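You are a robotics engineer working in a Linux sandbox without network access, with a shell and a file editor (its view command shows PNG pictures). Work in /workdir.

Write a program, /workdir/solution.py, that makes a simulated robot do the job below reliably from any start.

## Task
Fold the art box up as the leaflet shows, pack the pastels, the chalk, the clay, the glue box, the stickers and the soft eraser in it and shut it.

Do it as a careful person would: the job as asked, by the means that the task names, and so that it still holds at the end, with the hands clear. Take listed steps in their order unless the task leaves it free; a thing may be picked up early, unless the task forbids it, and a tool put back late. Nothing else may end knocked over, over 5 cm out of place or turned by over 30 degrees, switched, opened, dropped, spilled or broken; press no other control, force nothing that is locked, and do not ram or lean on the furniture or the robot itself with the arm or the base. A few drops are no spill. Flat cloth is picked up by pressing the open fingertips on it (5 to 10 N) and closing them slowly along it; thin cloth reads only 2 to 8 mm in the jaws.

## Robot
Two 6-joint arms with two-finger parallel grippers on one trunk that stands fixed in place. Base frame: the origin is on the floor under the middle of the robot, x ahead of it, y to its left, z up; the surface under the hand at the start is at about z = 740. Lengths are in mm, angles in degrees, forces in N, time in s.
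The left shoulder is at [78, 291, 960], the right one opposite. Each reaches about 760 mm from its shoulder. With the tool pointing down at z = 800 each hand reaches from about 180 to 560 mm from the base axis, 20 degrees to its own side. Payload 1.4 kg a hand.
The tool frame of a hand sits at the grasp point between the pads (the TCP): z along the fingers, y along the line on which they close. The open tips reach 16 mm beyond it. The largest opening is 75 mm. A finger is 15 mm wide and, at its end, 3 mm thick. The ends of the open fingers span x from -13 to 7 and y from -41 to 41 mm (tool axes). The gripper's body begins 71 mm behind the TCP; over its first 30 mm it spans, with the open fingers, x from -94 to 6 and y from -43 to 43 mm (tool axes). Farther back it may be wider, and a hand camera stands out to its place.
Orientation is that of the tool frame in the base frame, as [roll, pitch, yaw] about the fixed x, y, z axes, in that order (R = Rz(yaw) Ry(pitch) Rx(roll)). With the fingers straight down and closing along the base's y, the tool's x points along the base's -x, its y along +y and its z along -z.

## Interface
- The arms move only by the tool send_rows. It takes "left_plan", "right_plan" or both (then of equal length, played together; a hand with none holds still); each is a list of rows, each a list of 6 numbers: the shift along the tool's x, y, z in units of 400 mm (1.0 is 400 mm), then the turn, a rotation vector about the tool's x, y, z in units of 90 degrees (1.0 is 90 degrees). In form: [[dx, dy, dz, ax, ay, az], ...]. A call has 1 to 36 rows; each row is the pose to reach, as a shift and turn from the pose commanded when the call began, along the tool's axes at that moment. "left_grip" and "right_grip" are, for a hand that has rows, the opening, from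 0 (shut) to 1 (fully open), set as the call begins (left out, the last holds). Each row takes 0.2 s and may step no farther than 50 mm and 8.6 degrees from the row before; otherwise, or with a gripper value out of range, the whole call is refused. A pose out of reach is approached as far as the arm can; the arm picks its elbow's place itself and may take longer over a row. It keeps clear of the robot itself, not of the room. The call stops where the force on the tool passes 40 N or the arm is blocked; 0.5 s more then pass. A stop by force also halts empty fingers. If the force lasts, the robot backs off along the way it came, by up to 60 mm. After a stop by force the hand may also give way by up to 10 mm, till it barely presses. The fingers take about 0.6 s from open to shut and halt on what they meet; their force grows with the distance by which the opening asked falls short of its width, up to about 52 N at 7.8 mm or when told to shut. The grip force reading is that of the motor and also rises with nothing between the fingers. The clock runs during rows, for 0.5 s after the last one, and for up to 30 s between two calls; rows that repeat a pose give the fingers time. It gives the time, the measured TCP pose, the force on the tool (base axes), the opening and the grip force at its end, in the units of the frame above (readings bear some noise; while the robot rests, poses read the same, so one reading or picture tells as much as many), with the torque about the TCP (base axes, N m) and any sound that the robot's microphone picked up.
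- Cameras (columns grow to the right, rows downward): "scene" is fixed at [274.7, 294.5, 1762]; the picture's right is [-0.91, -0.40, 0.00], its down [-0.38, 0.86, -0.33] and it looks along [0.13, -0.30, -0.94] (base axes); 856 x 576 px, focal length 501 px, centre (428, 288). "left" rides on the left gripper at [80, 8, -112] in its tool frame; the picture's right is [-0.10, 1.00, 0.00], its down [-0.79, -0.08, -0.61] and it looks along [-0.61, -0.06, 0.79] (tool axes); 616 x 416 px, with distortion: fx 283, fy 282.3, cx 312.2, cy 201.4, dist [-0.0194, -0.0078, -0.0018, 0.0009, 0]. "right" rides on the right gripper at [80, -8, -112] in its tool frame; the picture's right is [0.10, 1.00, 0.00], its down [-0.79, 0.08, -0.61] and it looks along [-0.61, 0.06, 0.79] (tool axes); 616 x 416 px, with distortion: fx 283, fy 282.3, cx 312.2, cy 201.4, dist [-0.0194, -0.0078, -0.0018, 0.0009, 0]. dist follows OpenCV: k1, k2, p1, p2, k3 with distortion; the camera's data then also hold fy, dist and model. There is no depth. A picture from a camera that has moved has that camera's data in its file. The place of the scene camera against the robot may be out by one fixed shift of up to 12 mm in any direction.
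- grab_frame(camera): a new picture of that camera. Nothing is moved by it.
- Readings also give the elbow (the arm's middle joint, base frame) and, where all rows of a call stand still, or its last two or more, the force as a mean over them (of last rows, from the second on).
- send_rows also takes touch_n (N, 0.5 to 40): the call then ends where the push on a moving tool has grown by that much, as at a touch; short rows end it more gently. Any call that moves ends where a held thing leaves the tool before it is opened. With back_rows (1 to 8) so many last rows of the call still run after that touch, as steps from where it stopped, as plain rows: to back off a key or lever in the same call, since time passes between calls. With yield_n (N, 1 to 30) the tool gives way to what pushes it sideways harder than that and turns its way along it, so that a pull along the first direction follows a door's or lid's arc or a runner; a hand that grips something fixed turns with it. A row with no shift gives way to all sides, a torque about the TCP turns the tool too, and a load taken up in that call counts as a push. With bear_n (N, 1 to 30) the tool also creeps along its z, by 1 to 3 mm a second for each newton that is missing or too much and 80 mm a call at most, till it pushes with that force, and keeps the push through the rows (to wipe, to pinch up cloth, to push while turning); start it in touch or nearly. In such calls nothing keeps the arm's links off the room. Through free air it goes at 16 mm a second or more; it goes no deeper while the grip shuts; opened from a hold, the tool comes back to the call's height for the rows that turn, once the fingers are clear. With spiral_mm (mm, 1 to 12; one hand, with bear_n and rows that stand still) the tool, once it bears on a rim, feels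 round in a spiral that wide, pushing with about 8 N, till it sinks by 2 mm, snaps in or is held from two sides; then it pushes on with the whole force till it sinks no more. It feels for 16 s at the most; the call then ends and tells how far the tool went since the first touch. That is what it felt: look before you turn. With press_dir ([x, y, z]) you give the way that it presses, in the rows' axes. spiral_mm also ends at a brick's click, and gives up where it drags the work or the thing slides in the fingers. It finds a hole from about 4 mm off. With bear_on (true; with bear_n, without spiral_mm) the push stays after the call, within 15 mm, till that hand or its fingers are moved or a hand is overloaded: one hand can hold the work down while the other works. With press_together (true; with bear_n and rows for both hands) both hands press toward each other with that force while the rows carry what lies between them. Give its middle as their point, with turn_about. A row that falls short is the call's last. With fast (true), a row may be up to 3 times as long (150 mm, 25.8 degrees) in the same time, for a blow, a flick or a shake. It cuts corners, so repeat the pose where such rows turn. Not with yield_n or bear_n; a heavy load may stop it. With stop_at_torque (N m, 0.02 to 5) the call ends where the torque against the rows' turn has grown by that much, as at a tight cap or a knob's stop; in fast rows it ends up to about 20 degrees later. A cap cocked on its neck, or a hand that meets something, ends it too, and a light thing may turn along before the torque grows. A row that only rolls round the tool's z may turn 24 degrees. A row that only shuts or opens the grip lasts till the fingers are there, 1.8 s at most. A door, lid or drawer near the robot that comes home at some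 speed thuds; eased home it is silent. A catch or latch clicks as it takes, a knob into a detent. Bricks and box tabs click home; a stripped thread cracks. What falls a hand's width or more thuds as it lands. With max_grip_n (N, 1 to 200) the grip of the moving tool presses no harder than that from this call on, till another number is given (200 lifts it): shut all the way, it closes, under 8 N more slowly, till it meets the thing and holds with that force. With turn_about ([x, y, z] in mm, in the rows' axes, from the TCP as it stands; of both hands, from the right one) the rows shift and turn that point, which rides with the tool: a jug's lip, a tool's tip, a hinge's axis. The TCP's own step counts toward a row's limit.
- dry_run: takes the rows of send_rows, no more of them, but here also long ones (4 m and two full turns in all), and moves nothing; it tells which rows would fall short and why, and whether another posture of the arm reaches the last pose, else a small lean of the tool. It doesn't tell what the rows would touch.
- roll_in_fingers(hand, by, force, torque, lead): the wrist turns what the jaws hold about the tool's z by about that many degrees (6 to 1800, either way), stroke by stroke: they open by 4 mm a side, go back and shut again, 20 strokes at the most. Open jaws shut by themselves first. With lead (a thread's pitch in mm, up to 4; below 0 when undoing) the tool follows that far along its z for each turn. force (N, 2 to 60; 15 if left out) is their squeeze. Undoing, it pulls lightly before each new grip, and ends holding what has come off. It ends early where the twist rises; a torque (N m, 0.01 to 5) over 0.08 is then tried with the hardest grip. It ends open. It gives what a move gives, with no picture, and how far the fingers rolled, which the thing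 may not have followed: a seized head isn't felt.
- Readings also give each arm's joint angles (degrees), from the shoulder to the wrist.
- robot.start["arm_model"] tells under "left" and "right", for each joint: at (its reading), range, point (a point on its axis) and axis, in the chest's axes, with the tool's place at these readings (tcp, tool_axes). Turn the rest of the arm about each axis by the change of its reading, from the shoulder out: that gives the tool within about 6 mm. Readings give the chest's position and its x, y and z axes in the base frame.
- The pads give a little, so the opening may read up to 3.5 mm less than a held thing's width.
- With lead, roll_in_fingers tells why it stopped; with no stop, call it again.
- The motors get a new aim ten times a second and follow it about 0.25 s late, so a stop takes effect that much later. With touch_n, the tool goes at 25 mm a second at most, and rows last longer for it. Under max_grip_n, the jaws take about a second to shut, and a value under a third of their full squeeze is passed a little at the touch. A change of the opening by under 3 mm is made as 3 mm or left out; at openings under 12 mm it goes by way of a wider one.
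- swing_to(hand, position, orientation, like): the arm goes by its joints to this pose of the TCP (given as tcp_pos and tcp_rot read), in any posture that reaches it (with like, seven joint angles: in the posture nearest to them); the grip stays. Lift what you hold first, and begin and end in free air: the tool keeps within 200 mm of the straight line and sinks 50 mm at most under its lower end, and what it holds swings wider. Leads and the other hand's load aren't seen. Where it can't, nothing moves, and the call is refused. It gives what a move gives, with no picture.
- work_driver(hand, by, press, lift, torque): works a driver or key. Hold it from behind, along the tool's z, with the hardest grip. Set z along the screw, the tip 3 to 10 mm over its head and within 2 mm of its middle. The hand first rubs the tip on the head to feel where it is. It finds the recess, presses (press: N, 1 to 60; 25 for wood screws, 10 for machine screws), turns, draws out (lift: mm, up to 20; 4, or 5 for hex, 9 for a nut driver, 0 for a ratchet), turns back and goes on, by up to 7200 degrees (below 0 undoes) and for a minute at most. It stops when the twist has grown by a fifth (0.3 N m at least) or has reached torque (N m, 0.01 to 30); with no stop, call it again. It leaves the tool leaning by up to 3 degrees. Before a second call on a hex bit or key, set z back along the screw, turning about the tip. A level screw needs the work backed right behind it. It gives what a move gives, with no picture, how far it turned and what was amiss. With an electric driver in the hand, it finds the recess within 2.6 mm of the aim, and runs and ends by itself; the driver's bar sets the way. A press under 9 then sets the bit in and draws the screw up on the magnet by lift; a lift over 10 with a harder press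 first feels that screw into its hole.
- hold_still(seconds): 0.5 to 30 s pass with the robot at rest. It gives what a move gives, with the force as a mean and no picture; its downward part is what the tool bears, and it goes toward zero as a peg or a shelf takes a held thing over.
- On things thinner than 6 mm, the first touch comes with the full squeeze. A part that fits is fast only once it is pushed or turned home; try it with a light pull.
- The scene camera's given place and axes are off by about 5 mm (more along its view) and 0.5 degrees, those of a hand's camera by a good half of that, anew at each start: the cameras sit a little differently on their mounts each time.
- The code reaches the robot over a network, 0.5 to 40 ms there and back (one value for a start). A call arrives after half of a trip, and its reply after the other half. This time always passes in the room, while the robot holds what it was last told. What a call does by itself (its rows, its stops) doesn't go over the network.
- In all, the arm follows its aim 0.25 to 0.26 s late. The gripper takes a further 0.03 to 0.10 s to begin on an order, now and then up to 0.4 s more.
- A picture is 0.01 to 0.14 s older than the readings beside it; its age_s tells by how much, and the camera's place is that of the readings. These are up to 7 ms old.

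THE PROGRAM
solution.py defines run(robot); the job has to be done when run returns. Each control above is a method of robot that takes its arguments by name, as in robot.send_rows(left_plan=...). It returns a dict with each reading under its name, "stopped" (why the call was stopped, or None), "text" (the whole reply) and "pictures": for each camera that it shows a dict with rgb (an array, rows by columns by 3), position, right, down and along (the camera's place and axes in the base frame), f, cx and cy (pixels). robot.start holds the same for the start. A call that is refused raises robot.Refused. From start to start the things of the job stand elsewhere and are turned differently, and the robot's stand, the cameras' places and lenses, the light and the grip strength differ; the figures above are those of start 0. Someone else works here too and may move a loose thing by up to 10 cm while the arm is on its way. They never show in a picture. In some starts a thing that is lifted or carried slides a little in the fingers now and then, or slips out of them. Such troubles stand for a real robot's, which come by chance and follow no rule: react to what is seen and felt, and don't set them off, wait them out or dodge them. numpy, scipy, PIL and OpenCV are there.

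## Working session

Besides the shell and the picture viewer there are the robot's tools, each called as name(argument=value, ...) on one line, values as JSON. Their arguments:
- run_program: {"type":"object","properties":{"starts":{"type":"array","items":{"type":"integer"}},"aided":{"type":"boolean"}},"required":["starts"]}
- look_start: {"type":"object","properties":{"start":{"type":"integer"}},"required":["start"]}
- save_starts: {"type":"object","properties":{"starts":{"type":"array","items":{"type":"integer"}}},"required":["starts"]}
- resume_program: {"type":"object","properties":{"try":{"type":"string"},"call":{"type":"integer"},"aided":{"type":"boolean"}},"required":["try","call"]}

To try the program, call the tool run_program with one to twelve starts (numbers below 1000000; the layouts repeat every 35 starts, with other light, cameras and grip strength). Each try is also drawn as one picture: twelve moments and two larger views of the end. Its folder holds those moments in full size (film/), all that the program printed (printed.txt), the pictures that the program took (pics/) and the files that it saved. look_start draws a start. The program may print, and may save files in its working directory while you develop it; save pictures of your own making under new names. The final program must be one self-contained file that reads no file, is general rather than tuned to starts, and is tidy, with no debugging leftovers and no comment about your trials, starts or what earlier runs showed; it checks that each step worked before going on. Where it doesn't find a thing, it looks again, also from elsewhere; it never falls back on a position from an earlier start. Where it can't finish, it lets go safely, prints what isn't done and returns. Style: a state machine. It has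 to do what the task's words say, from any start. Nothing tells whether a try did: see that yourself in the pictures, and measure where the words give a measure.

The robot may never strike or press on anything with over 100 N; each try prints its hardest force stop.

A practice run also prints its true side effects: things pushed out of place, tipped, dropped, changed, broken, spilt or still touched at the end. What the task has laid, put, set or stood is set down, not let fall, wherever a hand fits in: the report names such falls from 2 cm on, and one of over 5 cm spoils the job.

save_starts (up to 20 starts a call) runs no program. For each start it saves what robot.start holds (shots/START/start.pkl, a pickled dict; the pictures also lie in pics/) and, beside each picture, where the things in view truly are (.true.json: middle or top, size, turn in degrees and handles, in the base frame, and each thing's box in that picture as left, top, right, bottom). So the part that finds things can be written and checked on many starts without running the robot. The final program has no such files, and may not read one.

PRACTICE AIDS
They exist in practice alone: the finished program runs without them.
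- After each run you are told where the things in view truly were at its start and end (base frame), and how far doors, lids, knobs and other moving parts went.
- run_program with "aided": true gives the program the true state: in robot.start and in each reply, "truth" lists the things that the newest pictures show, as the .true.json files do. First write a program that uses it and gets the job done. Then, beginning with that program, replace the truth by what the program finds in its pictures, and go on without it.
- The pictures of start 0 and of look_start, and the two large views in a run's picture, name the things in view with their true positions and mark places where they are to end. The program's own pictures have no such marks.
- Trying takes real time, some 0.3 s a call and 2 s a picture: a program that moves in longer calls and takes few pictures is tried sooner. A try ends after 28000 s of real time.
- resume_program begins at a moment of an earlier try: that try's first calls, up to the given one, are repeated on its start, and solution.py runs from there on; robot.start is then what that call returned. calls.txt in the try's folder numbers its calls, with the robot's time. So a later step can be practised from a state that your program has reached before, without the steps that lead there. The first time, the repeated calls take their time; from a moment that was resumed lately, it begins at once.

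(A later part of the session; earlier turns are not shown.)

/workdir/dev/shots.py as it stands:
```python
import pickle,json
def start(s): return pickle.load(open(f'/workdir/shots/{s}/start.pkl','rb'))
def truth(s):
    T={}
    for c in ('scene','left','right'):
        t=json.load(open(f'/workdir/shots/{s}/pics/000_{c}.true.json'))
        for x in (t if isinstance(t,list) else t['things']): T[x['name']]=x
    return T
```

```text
truly, at the start (base frame, mm): art box middle [472.0, -49.0, 741.0], turned 26.0 degrees; pastels middle [367.0, 434.0, 748.0], turned 89.0 degrees; art box inside top [471.0, -48.0, 743.0], turned 26.0 degrees; chalk middle [509.0, 328.0, 750.0], turned -125.0 degrees; clay middle [672.0, 400.0, 749.0], turned 109.0 degrees; glue box middle [669.0, -236.0, 750.0], turned -176.0 degrees; stickers middle [702.0, -348.0, 750.0], turned 87.0 degrees; soft eraser middle [531.0, -335.0, 748.0], turned 107.0 degrees; art box left side middle [357.0, -105.0, 741.0], turned to 0.0 degrees (shut 90.0, open 0.0); art box left front ear middle [406.0, -206.0, 741.0], turned to -0.0 degrees (shut 90.0, open 0.0); art box left back ear middle [308.0, -4.0, 741.0], turned to 0.0 degrees (shut 90.0, open 0.0); art box front wall middle [521.0, -151.0, 741.0], turned to -0.0 degrees (shut 90.0, open 0.0); art box wall top middle [534.0, -178.0, 741.0], turned to -0.0 degrees (shut 90.0, open 0.0); art box back wall middle [423.0, 53.0, 741.0], turned to -0.0 degrees (shut 90.0, open 0.0); art box left lid wing middle [268.0, 102.0, 741.0], turned to 0.0 degrees (shut 90.0, open 0.0); art box inner wall middle [547.0, -205.0, 741.0], turned to -0.0 degrees (shut 90.0, open 0.0)
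truly, at the end (base frame, mm): art box middle [376.0, -44.0, 741.0], turned 8.0 degrees; art box wall top middle [388.0, -127.0, 795.0], turned to 86.8 degrees (shut 90.0, open 0.0); art box front wall middle [389.0, -130.0, 768.0], turned to 89.5 degrees (shut 90.0, open 0.0); art box inner wall middle [388.0, -123.0, 769.0], turned to 92.4 degrees (shut 90.0, open 0.0); art box lid flap middle [387.0, -119.0, 770.0], turned to 86.5 degrees (shut 90.0, open 0.0); art box left side middle [276.0, -59.0, 768.0], turned to 89.7 degrees (shut 90.0, open 0.0); art box left lid wing middle [279.0, -54.0, 772.0], turned to 88.2 degrees (shut 90.0, open 0.0); art box lid middle [375.0, -37.0, 793.0], turned to 93.3 degrees (shut 90.0, open 0.0); art box back wall middle [364.0, 42.0, 768.0], turned to 87.7 degrees (shut 90.0, open 0.0); art box right side middle [477.0, -30.0, 768.0], turned to 89.7 degrees (shut 90.0, open 0.0)
truly, parts that move: art box left side turns from 90 (shut) to 0 (open) degrees: 0 at the start, 0 to 161 on the way, 89.7 at the end; art box left front ear turns from 90 (shut) to 0 (open) degrees: -0 at the start, -77.6 to 144.6 on the way, 89.6 at the end; art box left back ear turns from 90 (shut) to 0 (open) degrees: 0 at the start, -77.6 to 172 on the way, 89.6 at the end; art box front wall turns from 90 (shut) to 0 (open) degrees: -0 at the start, -0 to 90.5 on the way, 89.5 at the end; art box wall top turns from 90 (shut) to 0 (open) degrees: -0 at the start, -0 to 93.8 on the way, 86.8 at the end; art box back wall turns from 90 (shut) to 0 (open) degrees: -0 at the start, -2.1 to 90.5 on the way, 87.7 at the end; art box left lid wing turns from 90 (shut) to 0 (open) degrees: 0 at the start, 0 to 150 on the way, 88.2 at the end; art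 box inner wall turns from 90 (shut) to 0 (open) degrees: -0 at the start, -0 to 120.8 on the way, 92.4 at the end
The box is folded up, packed and shut.

start 3023: the program ran to its end; ended at 896 s after 488 calls; force stops 0; side effects: none; picture: runs/095_start3023/film.png
truly, at the start (base frame, mm): art box middle [450.0, -109.0, 741.0], turned 6.0 degrees; pastels middle [441.0, 440.0, 748.0], turned -10.0 degrees; art box inside top [450.0, -108.0, 743.0], turned 6.0 degrees; chalk middle [491.0, 299.0, 750.0], turned 139.0 degrees; clay middle [621.0, 215.0, 749.0], turned -49.0 degrees; glue box middle [431.0, -386.0, 750.0], turned 53.0 degrees; stickers middle [711.0, -451.0, 750.0], turned 41.0 degrees; soft eraser middle [645.0, -360.0, 748.0], turned 78.0 degrees; art box left side middle [322.0, -122.0, 741.0], turned to 0.0 degrees (shut 90.0, open 0.0); art box left front ear middle [334.0, -234.0, 741.0], turned to -0.0 degrees (shut 90.0, open 0.0); art box left back ear middle [312.0, -10.0, 741.0], turned to 0.0 degrees (shut 90.0, open 0.0); art box front wall middle [461.0, -222.0, 741.0], turned to -0.0 degrees (shut 90.0, open 0.0); art box wall top middle [464.0, -252.0, 741.0], turned to -0.0 degrees (shut 90.0, open 0.0); art box inner wall middle [467.0, -281.0, 741.0], turned to -0.0 degrees (shut 90.0, open 0.0); art box lid flap middle [418.0, 214.0, 741.0], turned to 0.0 degrees (shut 90.0, open 0.0); art box back wall middle [439.0, 3.0, 741.0], turned to -0.0 degrees (shut 90.0, open 0.0)
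truly, at the end (base frame, mm): art box wall top middle [411.0, -143.0, 795.0], turned to 83.6 degrees (shut 90.0, open 0.0); art box front wall middle [412.0, -146.0, 768.0], turned to 89.5 degrees (shut 90.0, open 0.0); art box inner wall middle [411.0, -139.0, 769.0], turned to 95.6 degrees (shut 90.0, open 0.0); art box lid flap middle [410.0, -135.0, 766.0], turned to 85.4 degrees (shut 90.0, open 0.0); art box left side middle [298.0, -77.0, 768.0], turned to 89.7 degrees (shut 90.0, open 0.0); art box left lid wing middle [301.0, -72.0, 771.0], turned to 88.1 degrees (shut 90.0, open 0.0); art box lid middle [397.0, -54.0, 791.0], turned to 94.4 degrees (shut 90.0, open 0.0); art box back wall middle [384.0, 26.0, 768.0], turned to 87.8 degrees (shut 90.0, open 0.0); art box right lid wing middle [492.0, -41.0, 771.0], turned to 91.6 degrees (shut 90.0, open 0.0); art box right side middle [498.0, -44.0, 768.0], turned to 89.7 degrees (shut 90.0, open 0.0)
truly, parts that move: art box left side turns from 90 (shut) to 0 (open) degrees: 0 at the start, -0.2 to 160.9 on the way, 89.7 at the end; art box left front ear turns from 90 (shut) to 0 (open) degrees: -0 at the start, -77.4 to 144.9 on the way, 89.6 at the end; art box left back ear turns from 90 (shut) to 0 (open) degrees: 0 at the start, -77.4 to 172 on the way, 89.6 at the end; art box front wall turns from 90 (shut) to 0 (open) degrees: -0 at the start, -0 to 90.5 on the way, 89.5 at the end; art box wall top turns from 90 (shut) to 0 (open) degrees: -0 at the start, -0 to 92.2 on the way, 83.6 at the end; art box inner wall turns from 90 (shut) to 0 (open) degrees: -0 at the start, -0 to 119.8 on the way, 95.6 at the end; art box lid flap turns from 90 (shut) to 0 (open) degrees: 0 at the start,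 -0.2 to 148.9 on the way, 85.4 at the end; art box back wall turns from 90 (shut) to 0 (open) degrees: -0 at the start, -2.1 to 90.5 on the way, 87.8 at the end
The box is folded up, packed and shut.
```

View /workdir/runs/095_start3018/film.png

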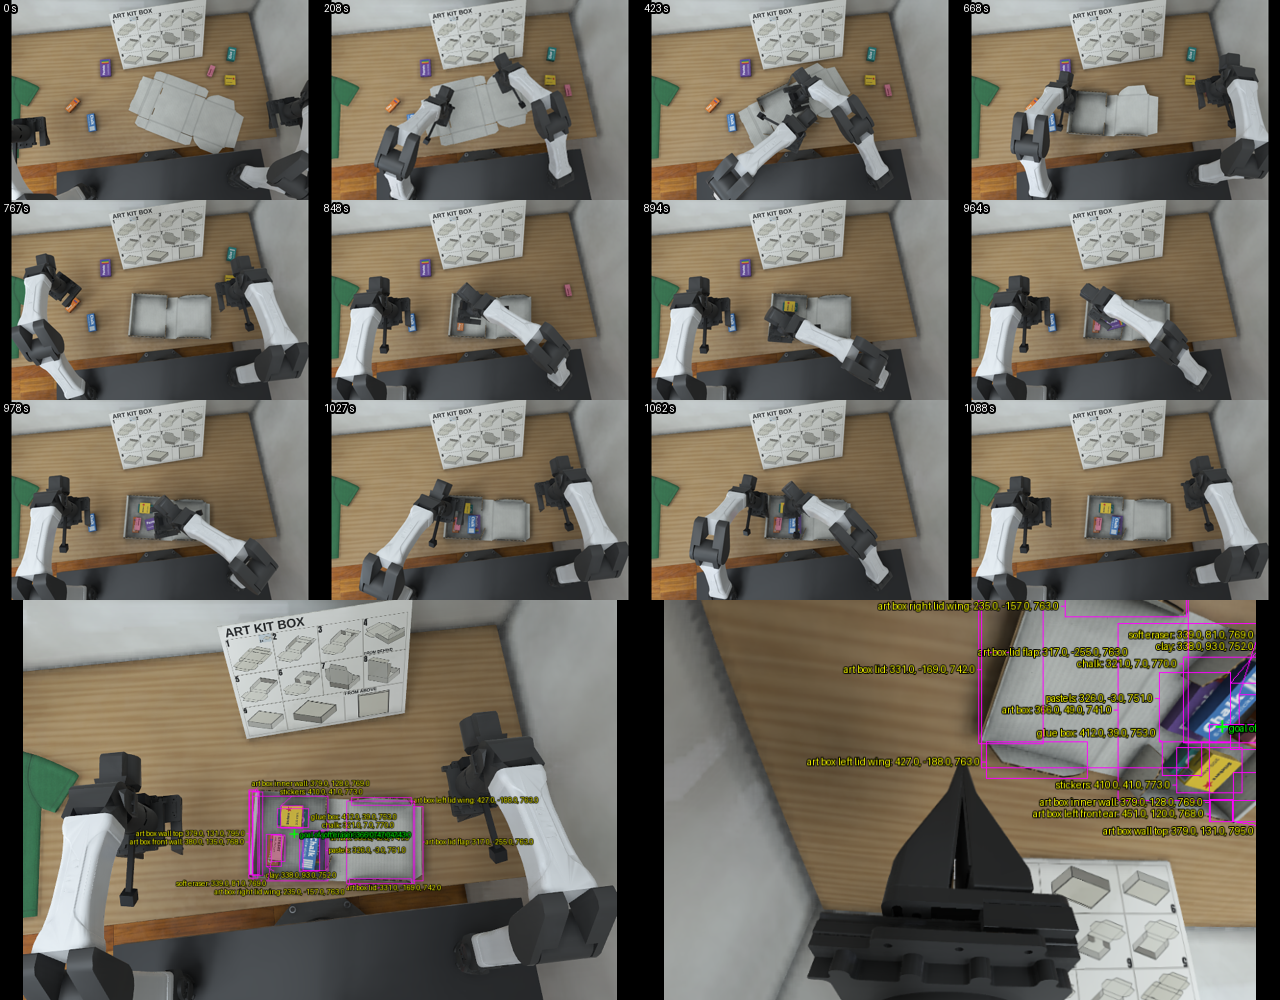

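```bash
cd /workdir; cp solution.py bak/solution_095.py; cat runs/095_*/printed.txt | sort | uniq -c; tail -48 runs/095_start3018/calls.txt | tr '\n' ';' | sed 's/ s send_rows//g; s/ s grab_frame/g/g'; echo; ls runs/095_start3018/pics | grep png | tail -26 | tr '\n' ' '; sed -n 1,232p src/e_track.py
```

```text
     12 The box is folded up, packed and shut.
606 1014.2;607 1018.2;608 1019.9;609 1021.6;610 1023.1;611 1025.1;612 1026.9;613 1026.9g;614 1027.0g;615 1027.3g;616 1027.4g;617 1027.4g;618 1028.9;619 1030.5;620 1032.1;621 1036.9;622 1038.1;623 1045.8;624 1048.3;625 1049.9;626 1053.0;627 1056.4;628 1056.4g;629 1056.5g;630 1056.5g;631 1059.1;632 1062.4;633 1062.5g;634 1062.5g;635 1062.6g;636 1066.1;637 1072.0;638 1077.4;639 1078.7;640 1080.2;641 1080.2g;642 1080.3g;643 1080.3g;644 1081.7;645 1081.7g;646 1081.8g;647 1081.8g;648 1083.1;649 1083.1g;650 1083.2g;651 1083.2g;652 1086.1;653 1088.4;
625_scene.png 626_scene.png 627_right.png 628_left.png 631_left.png 632_scene.png 643_left.png 644_scene.png 645_scene.png 646_right.png 647_left.png 658_scene.png 659_right.png 660_left.png 663_scene.png 664_right.png 665_left.png 671_scene.png 672_right.png 673_left.png 675_scene.png 676_right.png 677_left.png 679_scene.png 680_right.png 681_left.png 

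# ---------------------------------------------------------------- fitting the box to pictures

NAMES = list(PANELS)


def lineage(name):
    """A panel and those that it hangs on."""
    return [name] + (lineage(PANELS[name].parent) if PANELS[name].parent else [])


def rim_points():
    """Points round each panel: its number, their place and outward way, and the panel whose crease they lie on."""
    flat, rows = Box(np.eye(4)), []
    for number, (name, panel) in enumerate(PANELS.items()):
        for a, b in zip(panel.outline, np.roll(panel.outline, -1, 0)):
            length = np.linalg.norm(b - a)
            count, outward = int(length / 5.5), unit(b - a)[::-1] * [1, -1]
            for part in (np.arange(count) + 0.5) / max(count, 1):
                place = a + (b - a) * (2 + part * (length - 4)) / length
                beyond, crease = app(flat[name], [*place + 0.5 * outward, 0]), 0
                for other, neighbour in PANELS.items():
                    joined = neighbour.parent == name or panel.parent == other
                    if joined and outside(neighbour.outline, app(inv(flat[other]), beyond)) < 0:
                        crease = max(number, NAMES.index(other))
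                if name != 'inner' or outward[0] < 0.9 or not 36 < abs(place[1]) < 78:  # the tabs are left out
                    rows.append((number, *place, 0, *outward, 0, crease))
    rows = np.array(rows)
    return rows[:, 0].astype(int), rows[:, 1:4], rows[:, 4:7], rows[:, 7].astype(int)


def half_planes(outline):
    outward = unit(np.roll(outline, -1, 0) - outline)[:, ::-1] * [1, -1]
    return np.resize(np.c_[outward, (outward * outline).sum(1)], (6, 3))


RIM_PANEL, RIM_PLACE, RIM_OUTWARD, RIM_CREASE = rim_points()
HALF_PLANES = np.array([half_planes(panel.outline) for panel in PANELS.values()])
CARRIES = {name: np.array([name in lineage(other) for other in NAMES]) for name in NAMES}
Edges = namedtuple('Edges', 'panel points pixels normals')


def rim_of(box, beyond=0):
    """The rim points of all panels, moved outward by beyond."""
    frames = np.array([box[name] for name in NAMES])[RIM_PANEL]
    return np.einsum('nij,nj->ni', frames[:, :3, :3], RIM_PLACE + beyond * RIM_OUTWARD) + frames[:, :3, 3]


def visible_edges(box, view, panels=CARRIES['floor']):
    """The points on the rims of these panels that the picture should show as edges."""
    frames, eye = np.array([box[name] for name in NAMES]), view.pose[:3, 3]
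    folded = np.array([True] + [abs(box.angles[name]) > 25 for name in NAMES[1:]])
    eyes = np.einsum('kij,ki->kj', frames[:, :3, :3], eye - frames[:, :3, 3])
    chosen = folded[RIM_CREASE] & panels[RIM_PANEL]
    panel = RIM_PANEL[chosen]
    R, face = frames[panel, :3, :3], np.sign(eyes[panel, 2:]) * [0, 0, CARD / 2]
    points = np.einsum('nij,nj->ni', R, RIM_PLACE[chosen] + face) + frames[panel, :3, 3]
    outward = np.einsum('nij,nj->ni', R, RIM_OUTWARD[chosen])
    pixels = view.project(points)
    along = view.project(points + np.cross(outward, R[:, :, 2])) - pixels
    normals = unit(along[:, ::-1] * [1, -1] + 1e-9)
    normals *= np.sign((normals * (view.project(points + outward) - pixels)).sum(1, keepdims=True))
    seen = sample(view.free, np.r_[pixels, [[-9, -9]]][None])[0, :-1] > 0.5
    seen &= np.abs(eyes[panel, 2]) > 0.08 * np.linalg.norm(points - eye, axis=1)
    panel, points, pixels, normals = panel[seen], points[seen], pixels[seen], normals[seen]
    local = (points - frames[:, None, :3, 3]) @ frames[:, :3, :3]
    behind = local[..., 2] * np.sign(eyes[:, 2:]) < -0.5
    part = np.where(behind, local[..., 2], 0) / np.where(behind, local[..., 2] - eyes[:, 2:], 1)
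    crossing = local[..., :2] + part[..., None] * (eyes[:, None, :2] - local[..., :2])
    covered = (crossing @ np.swapaxes(HALF_PLANES[..., :2], 1, 2) - HALF_PLANES[:, None, :, 2]).max(-1) < 1.5
    seen = ~(behind & covered).any(0)
    return Edges(panel[seen], points[seen], pixels[seen], normals[seen])


def support(box, views, panels=CARRIES['floor'], radius=2):
    """How many points of these panels' rims lie on edges in the pictures, and how many should."""
    found = count = 0
    for view in views:
        edges = visible_edges(box, view, panels)
        if len(edges.panel):
            strength = view.steps_across(edges.pixels, edges.normals, radius).max(1)
            found, count = found + (strength ** 2 / (strength ** 2 + 0.06 ** 2)).sum(), count + len(strength)
    return found, count


def borne_out(box, views):
    """The share of the box's edges that the pictures show."""
    found, count = support(box, views)
    return found / max(count, 1)


def match(view, edges, radius, outline=False):
    """How far along its normal each point is from the likeliest edge, and how sure that edge is."""
    strength = view.steps_across(edges.pixels, edges.normals, radius, outline)
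    before, here, after = strength[:, :-2], strength[:, 1:-1], strength[:, 2:]
    sure = here ** 2 / (here ** 2 + 0.08 ** 2) * (here >= before) * (here > after)
    best = np.argmax(sure * np.exp(-0.7 * (np.arange(-radius, radius + 1) / radius) ** 2), 1)
    before, here, after, sure = (a[np.arange(len(best)), best] for a in (before, here, after, sure))
    return best - radius + 0.5 * (before - after) / np.minimum(before - 2 * here + after, -1e-6) * (sure > 0), sure


def rates(view, edges, T):
    """How fast each point moves along its normal as it is shifted along and turned about the axes of T."""
    shifts = np.stack([((view.project(edges.points + 0.1 * axis) - edges.pixels) * edges.normals).sum(1) / 0.1
                       for axis in T[:3, :3].T], 1)
    return np.c_[shifts, np.radians(np.cross(app(inv(T), edges.points), shifts))]


Fit = namedtuple('Fit', 'box spread information')


def refine(box, views, spread, radii, wobble=None, panels=CARRIES['floor'], outline=False):
    """Moves the box, its creases and the views till the edges agree.

    spread gives how far off the floor (six values) and each crease may be, and the fit tells what is left of that.
    """
    creases = [name for name in spread if name != 'floor']
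    first = 6 + len(creases)
    sigmas = np.r_[spread.get('floor', np.full(6, 1e-3)), [spread[name] for name in creases],
                   np.ravel([view.camera.wobble if wobble is None else wobble for view in views])]
    prior, moved, information = np.diag(1 / sigmas ** 2), np.zeros(len(sigmas)), 0
    for radius in radii:
        slopes, errors, weights = [np.zeros((0, len(sigmas)))], [[]], [[]]
        for k, view in enumerate(views):
            edges = visible_edges(box, view, panels)
            if len(edges.panel):
                slope = np.zeros((len(edges.panel), len(sigmas)))
                slope[:, :6] = rates(view, edges, box.floor)
                for j, name in enumerate(creases):
                    slope[:, 6 + j] = -rates(view, edges, box[name])[:, 4] * CARRIES[name][edges.panel]
                slope[:, first + 6 * k:first + 6 * k + 6] = -rates(view, edges, view.pose)
                error, sure = match(view, edges, radius, outline)
                slopes, errors, weights = slopes + [slope], errors + [error], weights + [sure]
        slope, error, weight = np.vstack(slopes), np.concatenate(errors), np.concatenate(weights)
        step = np.zeros(len(sigmas))
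        for scale in np.geomspace(radius, max(radius / 5, 0.7), 6):
            trust = weight / (1 + ((error - slope @ step) / scale) ** 2) ** 1.5 / (2 + scale ** 2)
            information = slope.T @ (slope * trust[:, None])
            step = np.linalg.solve(information + prior, slope.T @ (trust * error) - prior @ moved)
        moved += step
        box = box.but(box.floor @ twist(step[:6]), **{name: box.angles[name] + step[6 + j] for j, name in enumerate(creases)})
        for view, shift in zip(views, step[first:].reshape(-1, 6)):
            view.pose = view.pose @ twist(shift)
    left = np.sqrt(np.diag(np.linalg.inv(information + prior)))
    return Fit(box, {'floor': left[:6], **dict(zip(creases, left[6:]))}, information)


def seek(box, views, crease, low, high):
    """The box with a crease at the angle between low and high that the pictures bear out best."""
    def score(angle):
        found, count = support(box.but(**{crease: angle}), views, CARRIES[crease], radius=4)
        return found - 0.55 * count - 0.1 * abs(angle - box.angles[crease])

    return box.but(**{crease: max(np.arange(low, high + 1, 2 if crease in ('back', 'lid') else 4.0), key=score)})


ON_TABLE, IN_HAND = np.array([5, 5, 0.3, 0.2, 0.2, 2]), np.array([4, 4, 3, 3, 1.5, 2])


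def track(box, views, ranges, doubt):
    """Fits the box to new pictures. The creases in ranges may be anywhere in them, and the floor is off by doubt."""
    known = ~np.any([CARRIES[name] for name in ranges] + [np.zeros(len(NAMES), bool)], 0)
    box = refine(box, views, {'floor': doubt}, (14, 10, 7, 5, 3), panels=known).box
    for name in ranges:
        box = seek(box, views, name, *ranges[name])
    spread = {name: 6 if name in ranges else 1.5 for name in NAMES[1:] if name in ranges or box.angles[name]}
    return refine(box, views, {'floor': doubt / 2, **spread}, (6, 4, 3, 2))


def locate(box, views, scale=1):
    """The box, moved to where its panels best cover what looks like card; a larger scale seeks farther."""
    points = app(inv(box.floor), rim_of(box, -8))[::6]
    floors = np.array([box.floor @ pose([x, y, 0], R) for R in map(Rz, scale * np.arange(-42, 43, 6))
                       for x, y in itertools.product(scale * np.arange(-132, 133, 12), repeat=2)])
    points = points @ np.swapaxes(floors[:, :3, :3], 1, 2) + floors[:, None, :3, 3]
    scores = sum(sample((view.card - 2 * view.like((0, 0), 0.15) - 0.5) * view.free, view.project(points)).sum(1) for view in views)
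    return box.but(floors[scores.argmax()])


def swivel(box, view, most):
    """The camera's turn that best puts card within the flat blank's outline and wood beyond it, and its score."""
    inner, outer = rim_of(box, -10), rim_of(box, 10)
    rim = np.flatnonzero(box.room(outer, 0) > 4)[::2]
    angles = np.array(list(itertools.product(np.linspace(-most, most, 13), repeat=3)))
    turns = Rotation.from_rotvec(angles, degrees=True).as_matrix()
    evidence = cv2.GaussianBlur(view.blank * view.free, (0, 0), 2)
    inner, outer = (sample(evidence, view.project(app(view.pose, app(inv(view.pose), points[rim]) @ turns)))
                    for points in (inner, outer))
    scores = (np.minimum(inner, -outer) + np.minimum(inner, 0)).sum(1) - 3 * ((angles / most) ** 2).sum(1)
    return pose(R=turns[scores.argmax()]), scores.max()


HAND_MOUNT_DOUBT, SCENE_MOUNT_DOUBT = np.repeat([2, 0.3], 3), np.repeat([8, 0.5], 3)
ARM_DOUBT = np.array([0.7, 0.6, 0.6, 3.5, 2.5, 3, 2, 3.5, 2, 0.3, 0.4])


def calibrate(box, views, doubt):
    """Fits the arms' errors, the cameras' mounts and the flat blank's place to pictures of the blank.

    doubt is how many degrees off the hands' views may be; the scene camera is always near its given place.
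    """
    sightings = []
    for view in views:
        view.pose = view.expected() if view.camera.arm else view.given
        view.pose = view.pose @ swivel(box, view, doubt if view.camera.arm else 1.5)[0]
        fit = refine(box, [view], {}, (20, 14, 9, 6, 4, 2, 2), np.repeat([20, 3], 3), outline=True)
        found, count = support(box, [view], radius=1)
        if found > max(25, 0.65 * count):
            spread = np.linalg.inv(fit.information[6:, 6:] + 1e-4 * np.eye(6)) + np.diag(view.camera.wobble ** 2) / 2
            sightings.append((view, inv(box.floor) @ view.pose, np.linalg.cholesky(np.linalg.inv(spread)).T))
    cameras = list(dict.fromkeys(view.camera for view in views))
    sigmas = np.ravel([np.r_[HAND_MOUNT_DOUBT if camera.arm else SCENE_MOUNT_DOUBT, ARM_DOUBT] for camera in cameras])

    def unpack(x):
        return {camera: (row[:6], camera.arm and Kinematics(camera.arm.side, row[6:]))
                for camera, row in zip(cameras, x[3:].reshape(len(cameras), -1))}

    def misses(x):
        floor, values = on_table(*x[:3]), unpack(x)
        rows = [root @ untwist(inv(floor @ seen) @ view.expected(*values[view.camera])) for view, seen, root in sightings]
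        return np.concatenate([row / (1 + row @ row / 30) ** 0.35 for row in rows] + [x[3:] / sigmas, (x[:3] - start[:3]) / 50])

    start = np.r_[box.floor[:2, 3], yaw_of(box.floor),
                  np.ravel([np.r_[camera.mount, camera.arm.kin.errors if camera.arm else 0 * ARM_DOUBT] for camera in cameras])]
    x = optimize.least_squares(misses, start, max_nfev=12).x
    for camera, (camera.mount, kin) in unpack(x).items():
        if camera.arm:
            camera.arm.kin = kin
    for view in views:
        view.pose = view.expected()
    return box.but(on_table(*x[:3])), [view for view, _, _ in sightings]
```

```bash
cd /workdir; awk '$2>480 && $2<700' runs/095_start3018/calls.txt | tr '\n' ';' | sed 's/ s send_rows//g; s/ s grab_frame/g/g'; echo; grep -n "def look" -A30 src/*.py | cut -d- -f3- | head -40; grep -n "def inspect" -A32 src/*.py | cut -d- -f3-;  grep -n "def fold(" -A42 src/j_work.py | cut -d- -f2-
```

```text
264 485.3;265 486.2;266 487.3;267 488.0;268 490.9;269 492.7;270 494.8;271 496.3;272 497.9;273 499.2;274 502.1;275 503.5;276 504.8;277 507.8;278 509.1;279 510.0;280 511.2;281 512.6;282 514.1;283 516.2;284 518.7;285 520.1;286 524.2;287 525.5;288 527.5;289 529.0;290 529.0g;291 529.0g;292 529.1g;293 534.5;294 537.4;295 537.4g;296 537.5g;297 537.6g;298 540.9;299 542.2;300 546.3;301 547.7;302 549.6;303 551.3;304 551.3g;305 551.4g;306 551.5g;307 555.2;308 557.7;309 557.7g;310 557.8g;311 557.9g;312 559.7;313 559.8g;314 559.8g;315 559.9g;316 564.0;317 565.1;318 566.4;319 570.8;320 574.5;321 575.9;322 576.8;323 577.7;324 581.8;325 581.9g;326 581.9g;327 582.0g;328 591.5;329 593.0;330 593.0g;331 593.1g;332 593.2g;333 596.0;334 597.1;335 598.4;336 604.0;337 605.7;338 607.1;339 608.2;340 609.1;341 610.6;342 610.6g;343 610.7g;344 610.7g;345 628.4;346 630.5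;347 630.6g;348 630.6g;349 630.7g;350 635.1;351 636.2;352 637.6;353 645.4;354 649.7;355 652.4;356 653.8;357 654.9;358 655.8;359 657.1;360 657.1g;361 657.2g;362 657.2g;363 666.8;364 668.4;365 668.4g;366 668.5g;367 668.5g;368 671.7;369 672.8;370 674.2;371 679.7;372 682.5;373 683.6;374 684.7;375 685.6;376 687.1;377 687.2g;378 687.2g;379 687.3g;380 699.6;
src/i_survey.py:24:    def look_round(self, stations):
        """Pictures of the whole table, from both hands and from the scene camera."""
        views = []
        for x, y, heading, pitch in stations:
            for arm in (self.left, self.right):
                out, turn = (y, heading) if arm.name == 'left' or y < 400 else (330, 0)
                station = pose([x, -out * arm.kin.sign, 965], hand_down(-turn * arm.kin.sign, pitch))
                if self.margin(arm, [station], OPEN)[0] > 0:
                    with contextlib.suppress(NoWay):
                        self.travel(arm, station, OPEN)
            views += [self.see(self.left.camera), self.see(self.right.camera)]
            views += [self.see(self.scene)] if abs(heading) > 5 else []
        return views

src/i_survey.py:38:    def look_at_blank(self, arm, count=5):
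        """Pictures of the blank's corners from postures that differ as much as they can."""
        random = np.random.default_rng(0)
        corners = [app(self.box.floor, [x, y, 0]) for x in (-110, 110) for y in (-120, 120)]
        poses = np.array([tip_at(corners[k % 4], hand_down(*random.uniform([-100, -30, -30], [100, 30, 30])),
                                 (-20, 0, random.uniform(130, 220))) for k in range(600)])
        poses = poses[self.margin(arm, poses, OPEN, touching=()) > 20]
        postures, chosen = arm.solve(poses)[0], []
        spacing = np.linalg.norm(postures - postures.mean(0), axis=1)
        for _ in range(min(count, len(poses))):
            chosen.append(spacing.argmax())
            spacing = np.linalg.norm(postures[:, None] - postures[chosen], axis=-1).min(1)
        views = []
        while chosen:
            chosen.sort(key=lambda k: -np.linalg.norm(postures[k] - arm.q))
            self.travel(arm, poses[chosen.pop()])
            views.append(self.see(arm.camera))
        self.rest(arm)
        return views

src/i_survey.py:58:    def look(self, doubt=ON_TABLE, earlier=(), **ranges):
        """Brings the box up to date from all three cameras; if its edges are not where they were, it is sought anew."""
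        before = self.box
        if doubt is not IN_HAND:
            self.box = self.box.but(on_table(*self.box.floor[:2, 3], yaw_of(self.box.floor)))
        self.views = [self.see(camera) for camera in (self.scene, self.left.camera, self.right.camera)] + list(earlier)
src/i_survey.py:165:    def inspect(self, arm, doubt=ON_TABLE, **ranges):
        """Measures some creases with the help of a free hand, from one place after another till they are seen well."""
        earlier, expected = [], self.box.angles
        for _ in range(3):
            self.box = self.box.but(**expected)
            self.face_panels(arm, ranges, earlier)
            self.look(doubt, earlier, **ranges)
            earlier.append(arm.camera.latest)
            evidence = [support(self.box, self.views, np.isin(NAMES, name)) for name in ranges]
            self.log('  evidence', np.round(evidence).tolist())
            if all(found > max(0.5 * count, 8) for found, count in evidence):
                return

    def things(self, but=None):
        return [block for name, block in self.blocks.items() if name in THINGS and name != but]

    def find_near(self, name, views, looks):
        """A thing that is near where it was, from these pictures and at least so many looks of the nearer hand."""
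        before, near = self.blocks[name], cells_near(self.blocks[name], 160)
        arm = min((self.left, self.right), key=lambda arm: gap(arm.pose, before.pose)[0])
        for look in range(4):
            if look:
                with contextlib.suppress(NoWay):
                    self.face_thing(arm, name, [view for view in views if view.camera is arm.camera])
                views += [self.see(arm.camera), self.see(self.scene)]
            if views and look >= looks:
                block = find_thing(name, self.table.crop(views, self.box), self.box, self.things(but=name), near, before.pose[2, 3] - TABLE)
                if block and (lies_flat(block, self.things(but=name)) or look > 1):
                    return block
        return None

    def search(self, names, views, rounds, where):
        """These things as they are found in the cells where, looking from more places while one is missing."""
238:    def fold(self, arm, panel, ways, dwell=0):
        """Grips a panel, takes the box through the states of one of the ways, and lets go.

        A crease that is folded right over is held there for dwell rows, so that it springs back less.
        """
        way = self.choose(arm, ways)
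        grip = inv(way.states[1][panel]) @ way.path[1].pose
        states = [box.but(self.box.floor @ box.floor) for box in way.states[1:-1]]
        if gap(states[0].floor, self.box.floor)[1] > 5:
            self.go({self.right: states[0].floor @ self.hold}, turn=4, wait=1)
            self.box = self.box.but(states[0].floor)
            self.look(IN_HAND, back=(-20, 10))

        def both(states):
            paths = {arm: [box[panel] @ grip for box in states]}
            return paths if self.hold is None else {**paths, self.right: [box.floor @ self.hold for box in states]}

        self.slip_over(arm, self.box[panel] @ grip)
        self.go(both(states[:1]), {arm: 0}, wait=3, max_grip_n=200)
        self.rep('grip', arm)
        if arm.opening < 1:
            raise Trouble(f'the {panel.replace("_", " ")} is not in the jaws')
        self.go(both(states[1:13]), wait=1 + dwell * (states[12].angles[panel] > 135))
        self.rep('bent', arm)
        self.go(both(states[13:]), wait=1)
        self.box = states[-1]
        self.grip(arm, 12, 2)
        self.grip(arm, 25, 1)
        self.go({arm: arm.goal @ pose([0, 0, -FOLD_ENTRY])})

    def sweep(self, arm, way):
        self.approach(arm, way.path, way.openings[0])
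        self.follow(arm, way.path[1], wait=1)
        for opening, stage in itertools.groupby(zip(way.openings[2:], way.path[2:]), key=lambda pair: pair[0]):
            self.follow(arm, [step for _, step in stage], opening, stride=10, wait=0 if opening else 2, max_grip_n=200)
            self.rep(f'swept {opening}', arm)


# ---------------------------------------------------------------- moving things

GRIP_FORCE, DRAW_FORCE, OVER_WALLS = 12, 9, 62
Load = namedtuple('Load', 'name pose size')  # what a hand carries, with its pose in the tool frame
```

```bash
cd /workdir; sed -n 58,100p src/i_survey.py; ls runs/095_start3018/pics | grep png | awk -F_ '$1>300 && $1<400' | tr '\n' ' '; cat > dev/mont.py <<'E'
import sys,glob,cv2,numpy as np
d=sys.argv[1]; ims=[]
for n in sys.argv[2:]:
    f=glob.glob(f'{d}/pics/{int(n):03d}_*.png')[0]; im=cv2.imread(f)
    if 'scene' in f: im=im[100:500,150:742]
    im=cv2.resize(im,(520,351),interpolation=cv2.INTER_AREA); cv2.putText(im,f.split('/')[-1],(4,20),0,0.7,(0,0,255),2); ims.append(im)
while len(ims)%3: ims.append(ims[0]*0)
cv2.imwrite('/tmp/m.png',np.vstack([np.hstack(ims[i:i+3]) for i in range(0,len(ims),3)]))
E
```

```text
    def look(self, doubt=ON_TABLE, earlier=(), **ranges):
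        """Brings the box up to date from all three cameras; if its edges are not where they were, it is sought anew."""
        before = self.box
        if doubt is not IN_HAND:
            self.box = self.box.but(on_table(*self.box.floor[:2, 3], yaw_of(self.box.floor)))
        self.views = [self.see(camera) for camera in (self.scene, self.left.camera, self.right.camera)] + list(earlier)
        box = track(self.box, self.views, ranges, doubt).box
        share = borne_out(box, self.views)
        if share < 0.55 and doubt is not IN_HAND:
            self.log('  lost', round(share, 2))
            for view in self.views:
                view.pose = view.expected()
            other = track(locate(self.box, self.views), self.views, ranges, 2.5 * ON_TABLE).box
            box = other if borne_out(other, self.views) > share + 0.1 else box
            if borne_out(box, self.views) < 0.35:
                raise Lost('the box is not where it was')
        self.box = box
        self.blocks.update({name: Block(box.floor @ inv(before.floor) @ block.pose, block.size)
                            for name, block in self.blocks.items() if name in THINGS and before.holds(block)})
        self.notice_moves(self.views)

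    def notice_moves(self, views):
        """Finds again the things on the table that some pictures show to have moved; tells whether there are any."""
        moved = {}
        for name, before in self.blocks.items():
            if name in THINGS and not self.box.holds(before) and has_left(name, before, views):
                block = find_thing(name, self.table.crop(views, self.box), self.box, self.things(but=name), cells_near(before, 130))
                if block and block.size == before.size and gap(block.pose, before.pose)[0] > 20:
                    moved[name] = block
                    self.log('  moved', name, before.pose[:2, 3].round(), block.pose[:2, 3].round())
        self.blocks.update(moved)
        self.strays = self.strays.union(moved)
        return bool(moved)

    def seek_box(self):
        """Looks all round for a box that has strayed far."""
        self.box = locate(self.box, self.look_round(STATIONS), 3)
        for arm in (self.left, self.right):
            self.rest(arm)

    def vantage(self, arm, middle, sights, shun, roam=0):
        """A pose, unlike those of the views in shun, from which the hand's camera best sees something round a point.

320_scene.png 321_right.png 322_left.png 325_scene.png 326_right.png 327_left.png 334_scene.png 335_right.png 336_left.png 339_scene.png 340_right.png 341_left.png 343_scene.png 344_right.png 345_left.png 355_scene.png 356_right.png 357_left.png 360_scene.png 361_right.png 362_left.png 372_scene.png 373_right.png 374_left.png 377_scene.png 378_right.png 379_left.png 390_scene.png 391_right.png 392_left.png 395_scene.png 396_right.png 397_left.png 
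```

```bash
cd /workdir; python3 dev/mont.py runs/095_start3018 334 335 336 339 340 341 343 344 345 355 356 357 360 361 362
```

```text
(no output)
```

View /tmp/m.png

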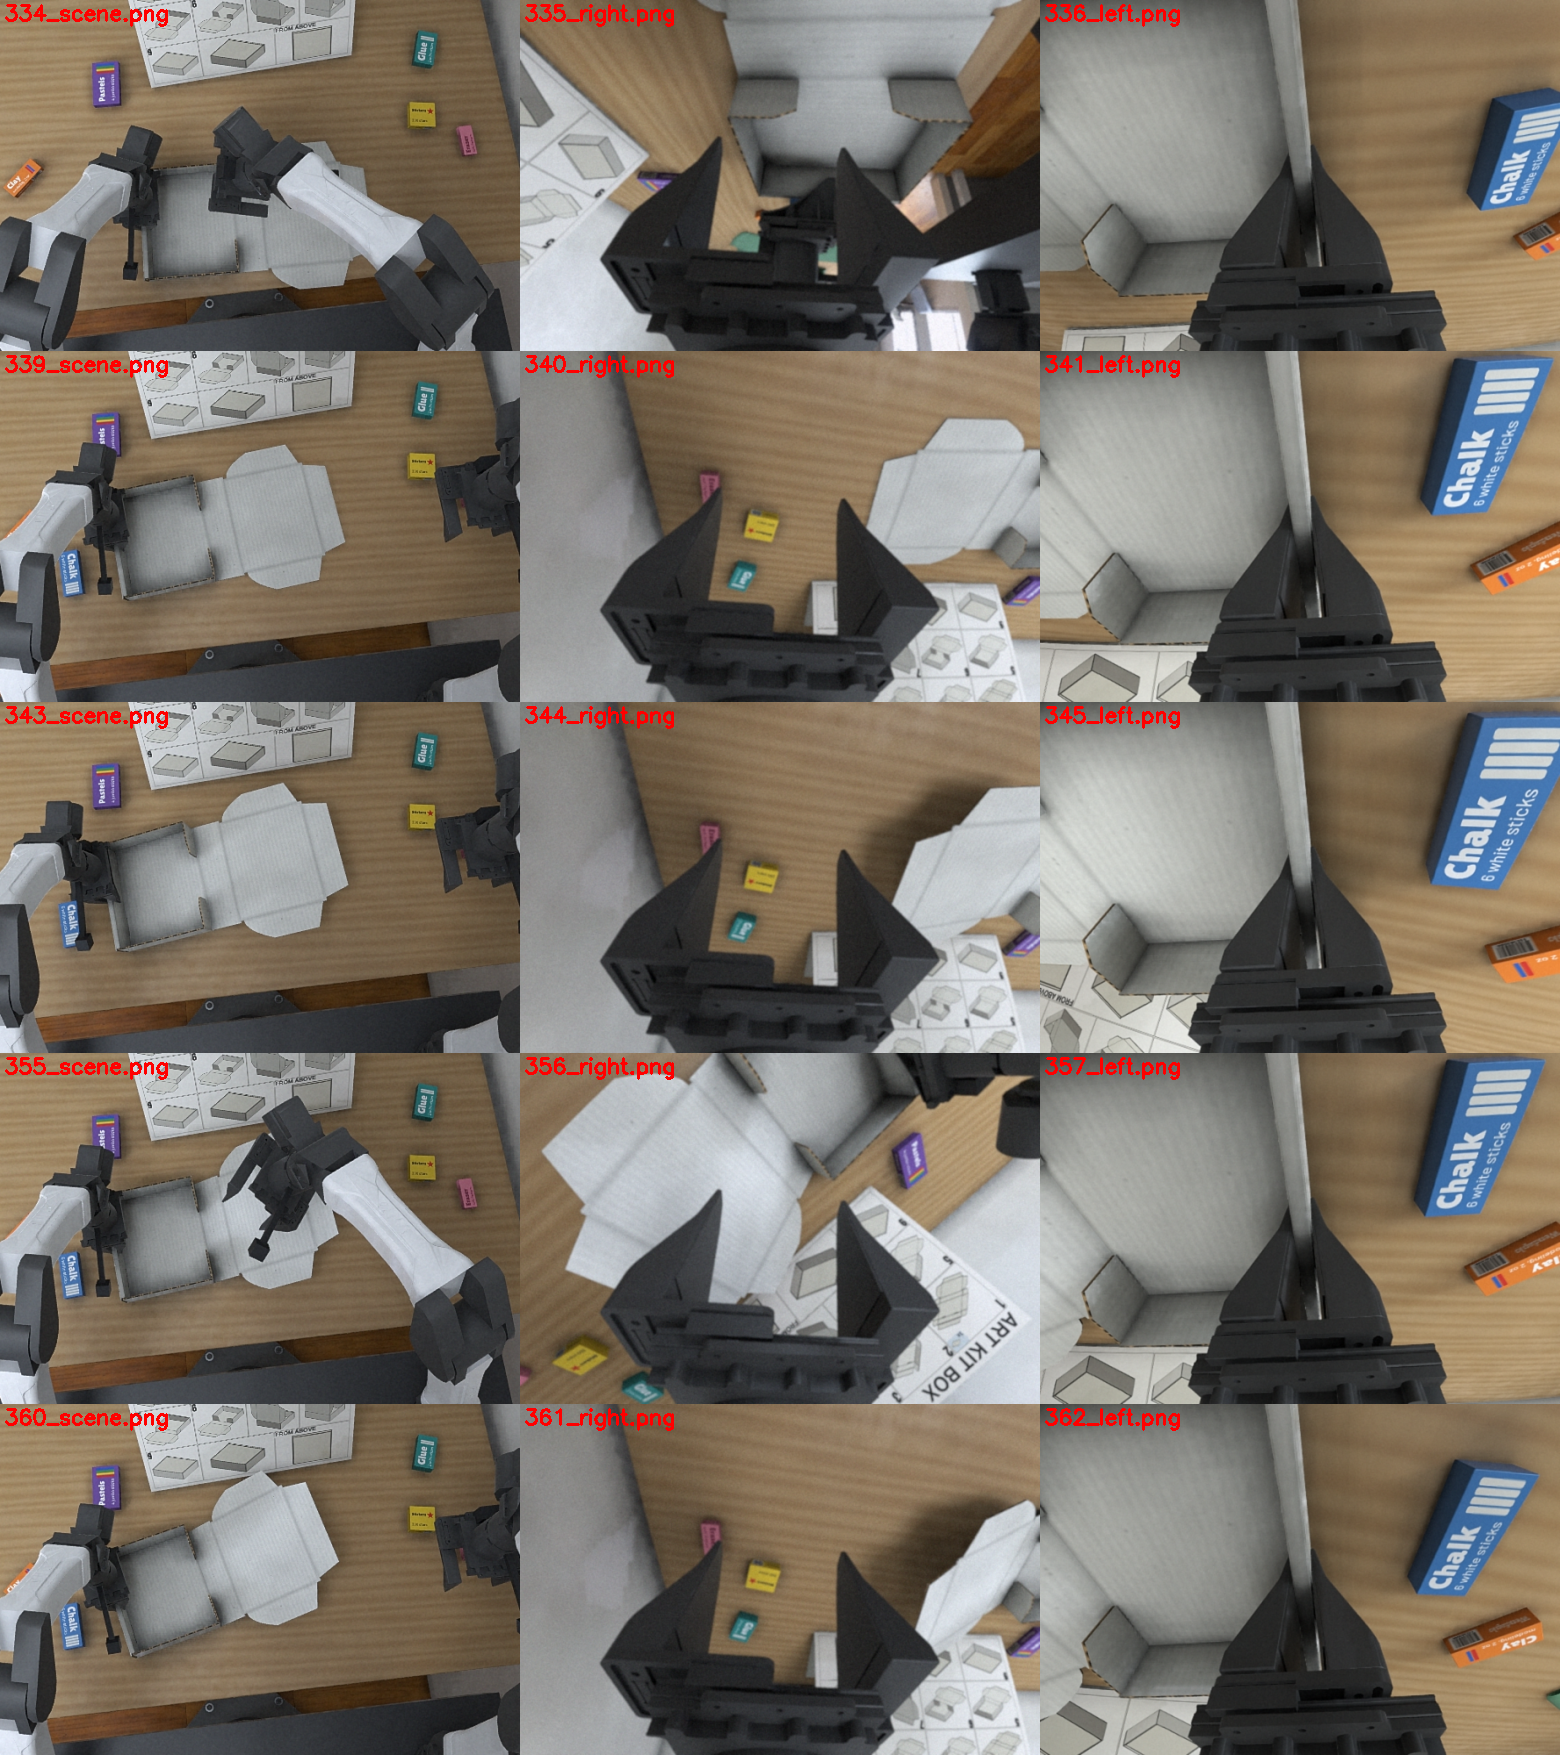

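```bash
cd /workdir/dev; python3 mk2.py set_box; cat ../solution.py; python3 mont.py ../runs/095_start3018 372 373 377 378 390 391 395 396 408; grep -n "def choose" -A40 ../src/j_work.py | cut -d- -f2-; grep -n "def fold_way" -A16 ../src/h_moves.py | cut -d- -f2-; grep -n "^LID_RAISING" -B3 -A42 ../src/h_moves.py | cut -d- -f2-
```

```text
import sys; sys.path.insert(0,'/workdir/dev')
from harness2 import *
def run(robot): launch(robot,'set_box')
198:    def choose(self, arm, ways, wanted=None):
        """Chooses one of some ways to do a step and a place for the box, and takes the box there."""
        for _ in range(4):
            best = self.best_way(arm, ways, self.places(wanted))
            if best is None:
                break
            _, place, way = best
            self.log('plan', round(best[0]), *[(place[:2, 3].round(), round(yaw_of(place)))] * int(gap(place, self.box.floor).max() > 0.1))
            if gap(place, self.box.floor).max() < 0.1:
                return way
            if not self.pressing:
                self.present(place)
                return way
            self.nudge(place)
            if self.best_way(arm, [way]):
                return way
        raise NoWay(f'the {arm.name} hand cannot reach its work')

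    def nudge(self, place):
        """Slides the box a little way under the hand that holds it down; the soft arm has to go some way farther."""
        shift = place[:3, 3] - self.box.floor[:3, 3]
        poses, force = [self.left.goal, pose(shift + 8 * unit(shift)) @ self.left.goal], FLOOR_PRESS[-1].force
        self.go({self.left: drag_path(poses, 12)[2:]}, stride=5, wait=2)
        self.go({self.left: Step(pose(shift) @ poses[0], force)}, stride=5, wait=1)
        self.box = self.box.but(place)
        self.look()

    def present(self, place):
        """Slides the box to a place by its front wall, its back raised off the table."""
        lift = 12 if self.box.angles['back'] < 15 else 3
        self.travel(self.left, pose([330, 380, 960], FRONT_GRIP))
        self.go({self.right: [floor @ self.hold for floor in (tilted(self.box.floor, lift), tilted(place, lift), place)]},
                turn=5, wait=1)
        self.box = self.box.but(place)
        self.look(back=(-5, 60))

    def slip_over(self, arm, grip):
        self.travel(arm, grip @ pose([0, 0, -FOLD_ENTRY]), FOLD_OPENING)
        self.go({arm: grip}, wait=1)

    def fold(self, arm, panel, ways, dwell=0):
192:def fold_way(panel, grip, worth, states):
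    """The hand slips over a panel and follows it through the states."""
    path, clear = [box[panel] @ grip for box in states], pose([0, 0, -FOLD_ENTRY])
    return Way(worth, states[:1] + states + states[-1:], steps([path[0] @ clear] + path + [path[-1] @ clear]),
               [FOLD_OPENING] * 2 + [3] * (len(states) - 1) + [25])


def ear_ways(box, ear, ends=(146, 140, 100, 85, 70)):
    """The ways to twist an ear in: all at once, or only part of the way."""
    box, upward = placed(box), np.sign(box[ear][2, 1])
    now = box.angles[ear]
    return [fold_way(ear, pinch(43, 7 * upward, slant * upward, camera), (end - 146) / 2 - lead / 4,
                     course(box.but(**{ear: now + lead}), {ear: end}, {ear: let_go_at(end)}))
            for slant in (78, 90, 105) for camera in (1, -1) for lead in (0, 10) for end in ends if end > now + 45]


FLOOR_PRESS = press_path(0, 78, aim([0.2, -0.7, -1], [0, 1, 0]), 20)


# the back wall's and the lid's angles, the fingertips' distance from the lid's crease and face, their lean and push
234:LID_RAISING = ((45, 0, 142, 11, 60, 0.3), (60, 4, 135, 5, 60, 0.5), (70, 8, 110, 4, 58, 0.8), (80, 10, 85, 4, 56, 1),
               (90, 12, 70, 4, 55, 1.5))
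LID_LOWERING = ((90, 22, 75, 4, 55, 1.8), (90, 35, 85, 4, 52, 1.9), (90, 50, 100, 4, 46, 1.9), (90, 63, 112, 3, 40, 1.9))
LID_TUCKING = ((90, 70, 116, 3, 35, 5), (90, 78, 118, 3, 35, 8))
HORN_OPENING, HORN_LEANS = 21, (44, 20)


def lid_step(box, heading, back, lid, along, clear, lean, force):
    """The shut fingers push on the lid's outer face."""
    face = placed(box).but(back=back, lid=lid)['lid']
    return Step(tip_at(app(face, [along, 0, -clear]), Rz(heading) @ Rx(-lean) @ FRONT_GRIP), face[:3, 2] * force)


def horn_step(lean, depth=8, push=0, press=0):
    """The leaning jaws straddle the front wall: one finger stops the box, and the other is a shoehorn for the flap."""
    point = (0, HORN_OPENING / 2, TIP[2] - depth)
    return Step(tip_at([0, -78.4, 54.5], Rx(lean) @ FRONT_GRIP, point), (0, push, -press), point)


def closing_ways(box):
    """The left hand's ways to push the lid shut, with what the right hand does meanwhile."""
    ways, box = [], placed(box)
    stages = [(box.angles['back'], 0, 145, 22, 60, 0), *LID_RAISING, *LID_LOWERING, *LID_TUCKING, (90, 90, 118, 2, 35, 0)]
    states = [box.but(back=back, lid=lid) for back, lid, *_ in stages[:1] + stages]
    far, steep = (horn_step(lean).pose for lean in HORN_LEANS)
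    partner = [FRONT_HOLD] * (2 + len(LID_RAISING)) + [far] * len(LID_LOWERING) + [steep] * len(LID_TUCKING) + [far @ pose([0, 0, -35])]
    for heading in (0, -15, 15, -30, 30):
        path = [lid_step(box, heading, *stage) for stage in stages]
        ways.append(Way(-abs(heading) / 4, states, [Step(path[0].pose @ pose([0, 0, -45]))] + path, [0] * len(states), partner))
    return ways


FRONT_HOOKS = (0, 30, 60)


@functools.cache
def tray_ways(along):
    """For each step of making the tray, the ways of which the right hand needs one while the left holds the floor."""
    flat = Box(np.eye(4))
    tray = flat.but(near=89, far=89, front=44)
    paths = [sum(side_push_paths(flat.but(far=20), 'far'), []), sum(side_push_paths(flat.but(near=62), 'near'), []),
             sum([path for path, _ in roll_paths(tray)], []) + [clamp_step(29, -13), clamp_step(36)], front_hook_path(along)]
    choices = [[Way(0, [flat] * len(path), path, [HOOK_OPENING] * len(path))] for path in paths]
```

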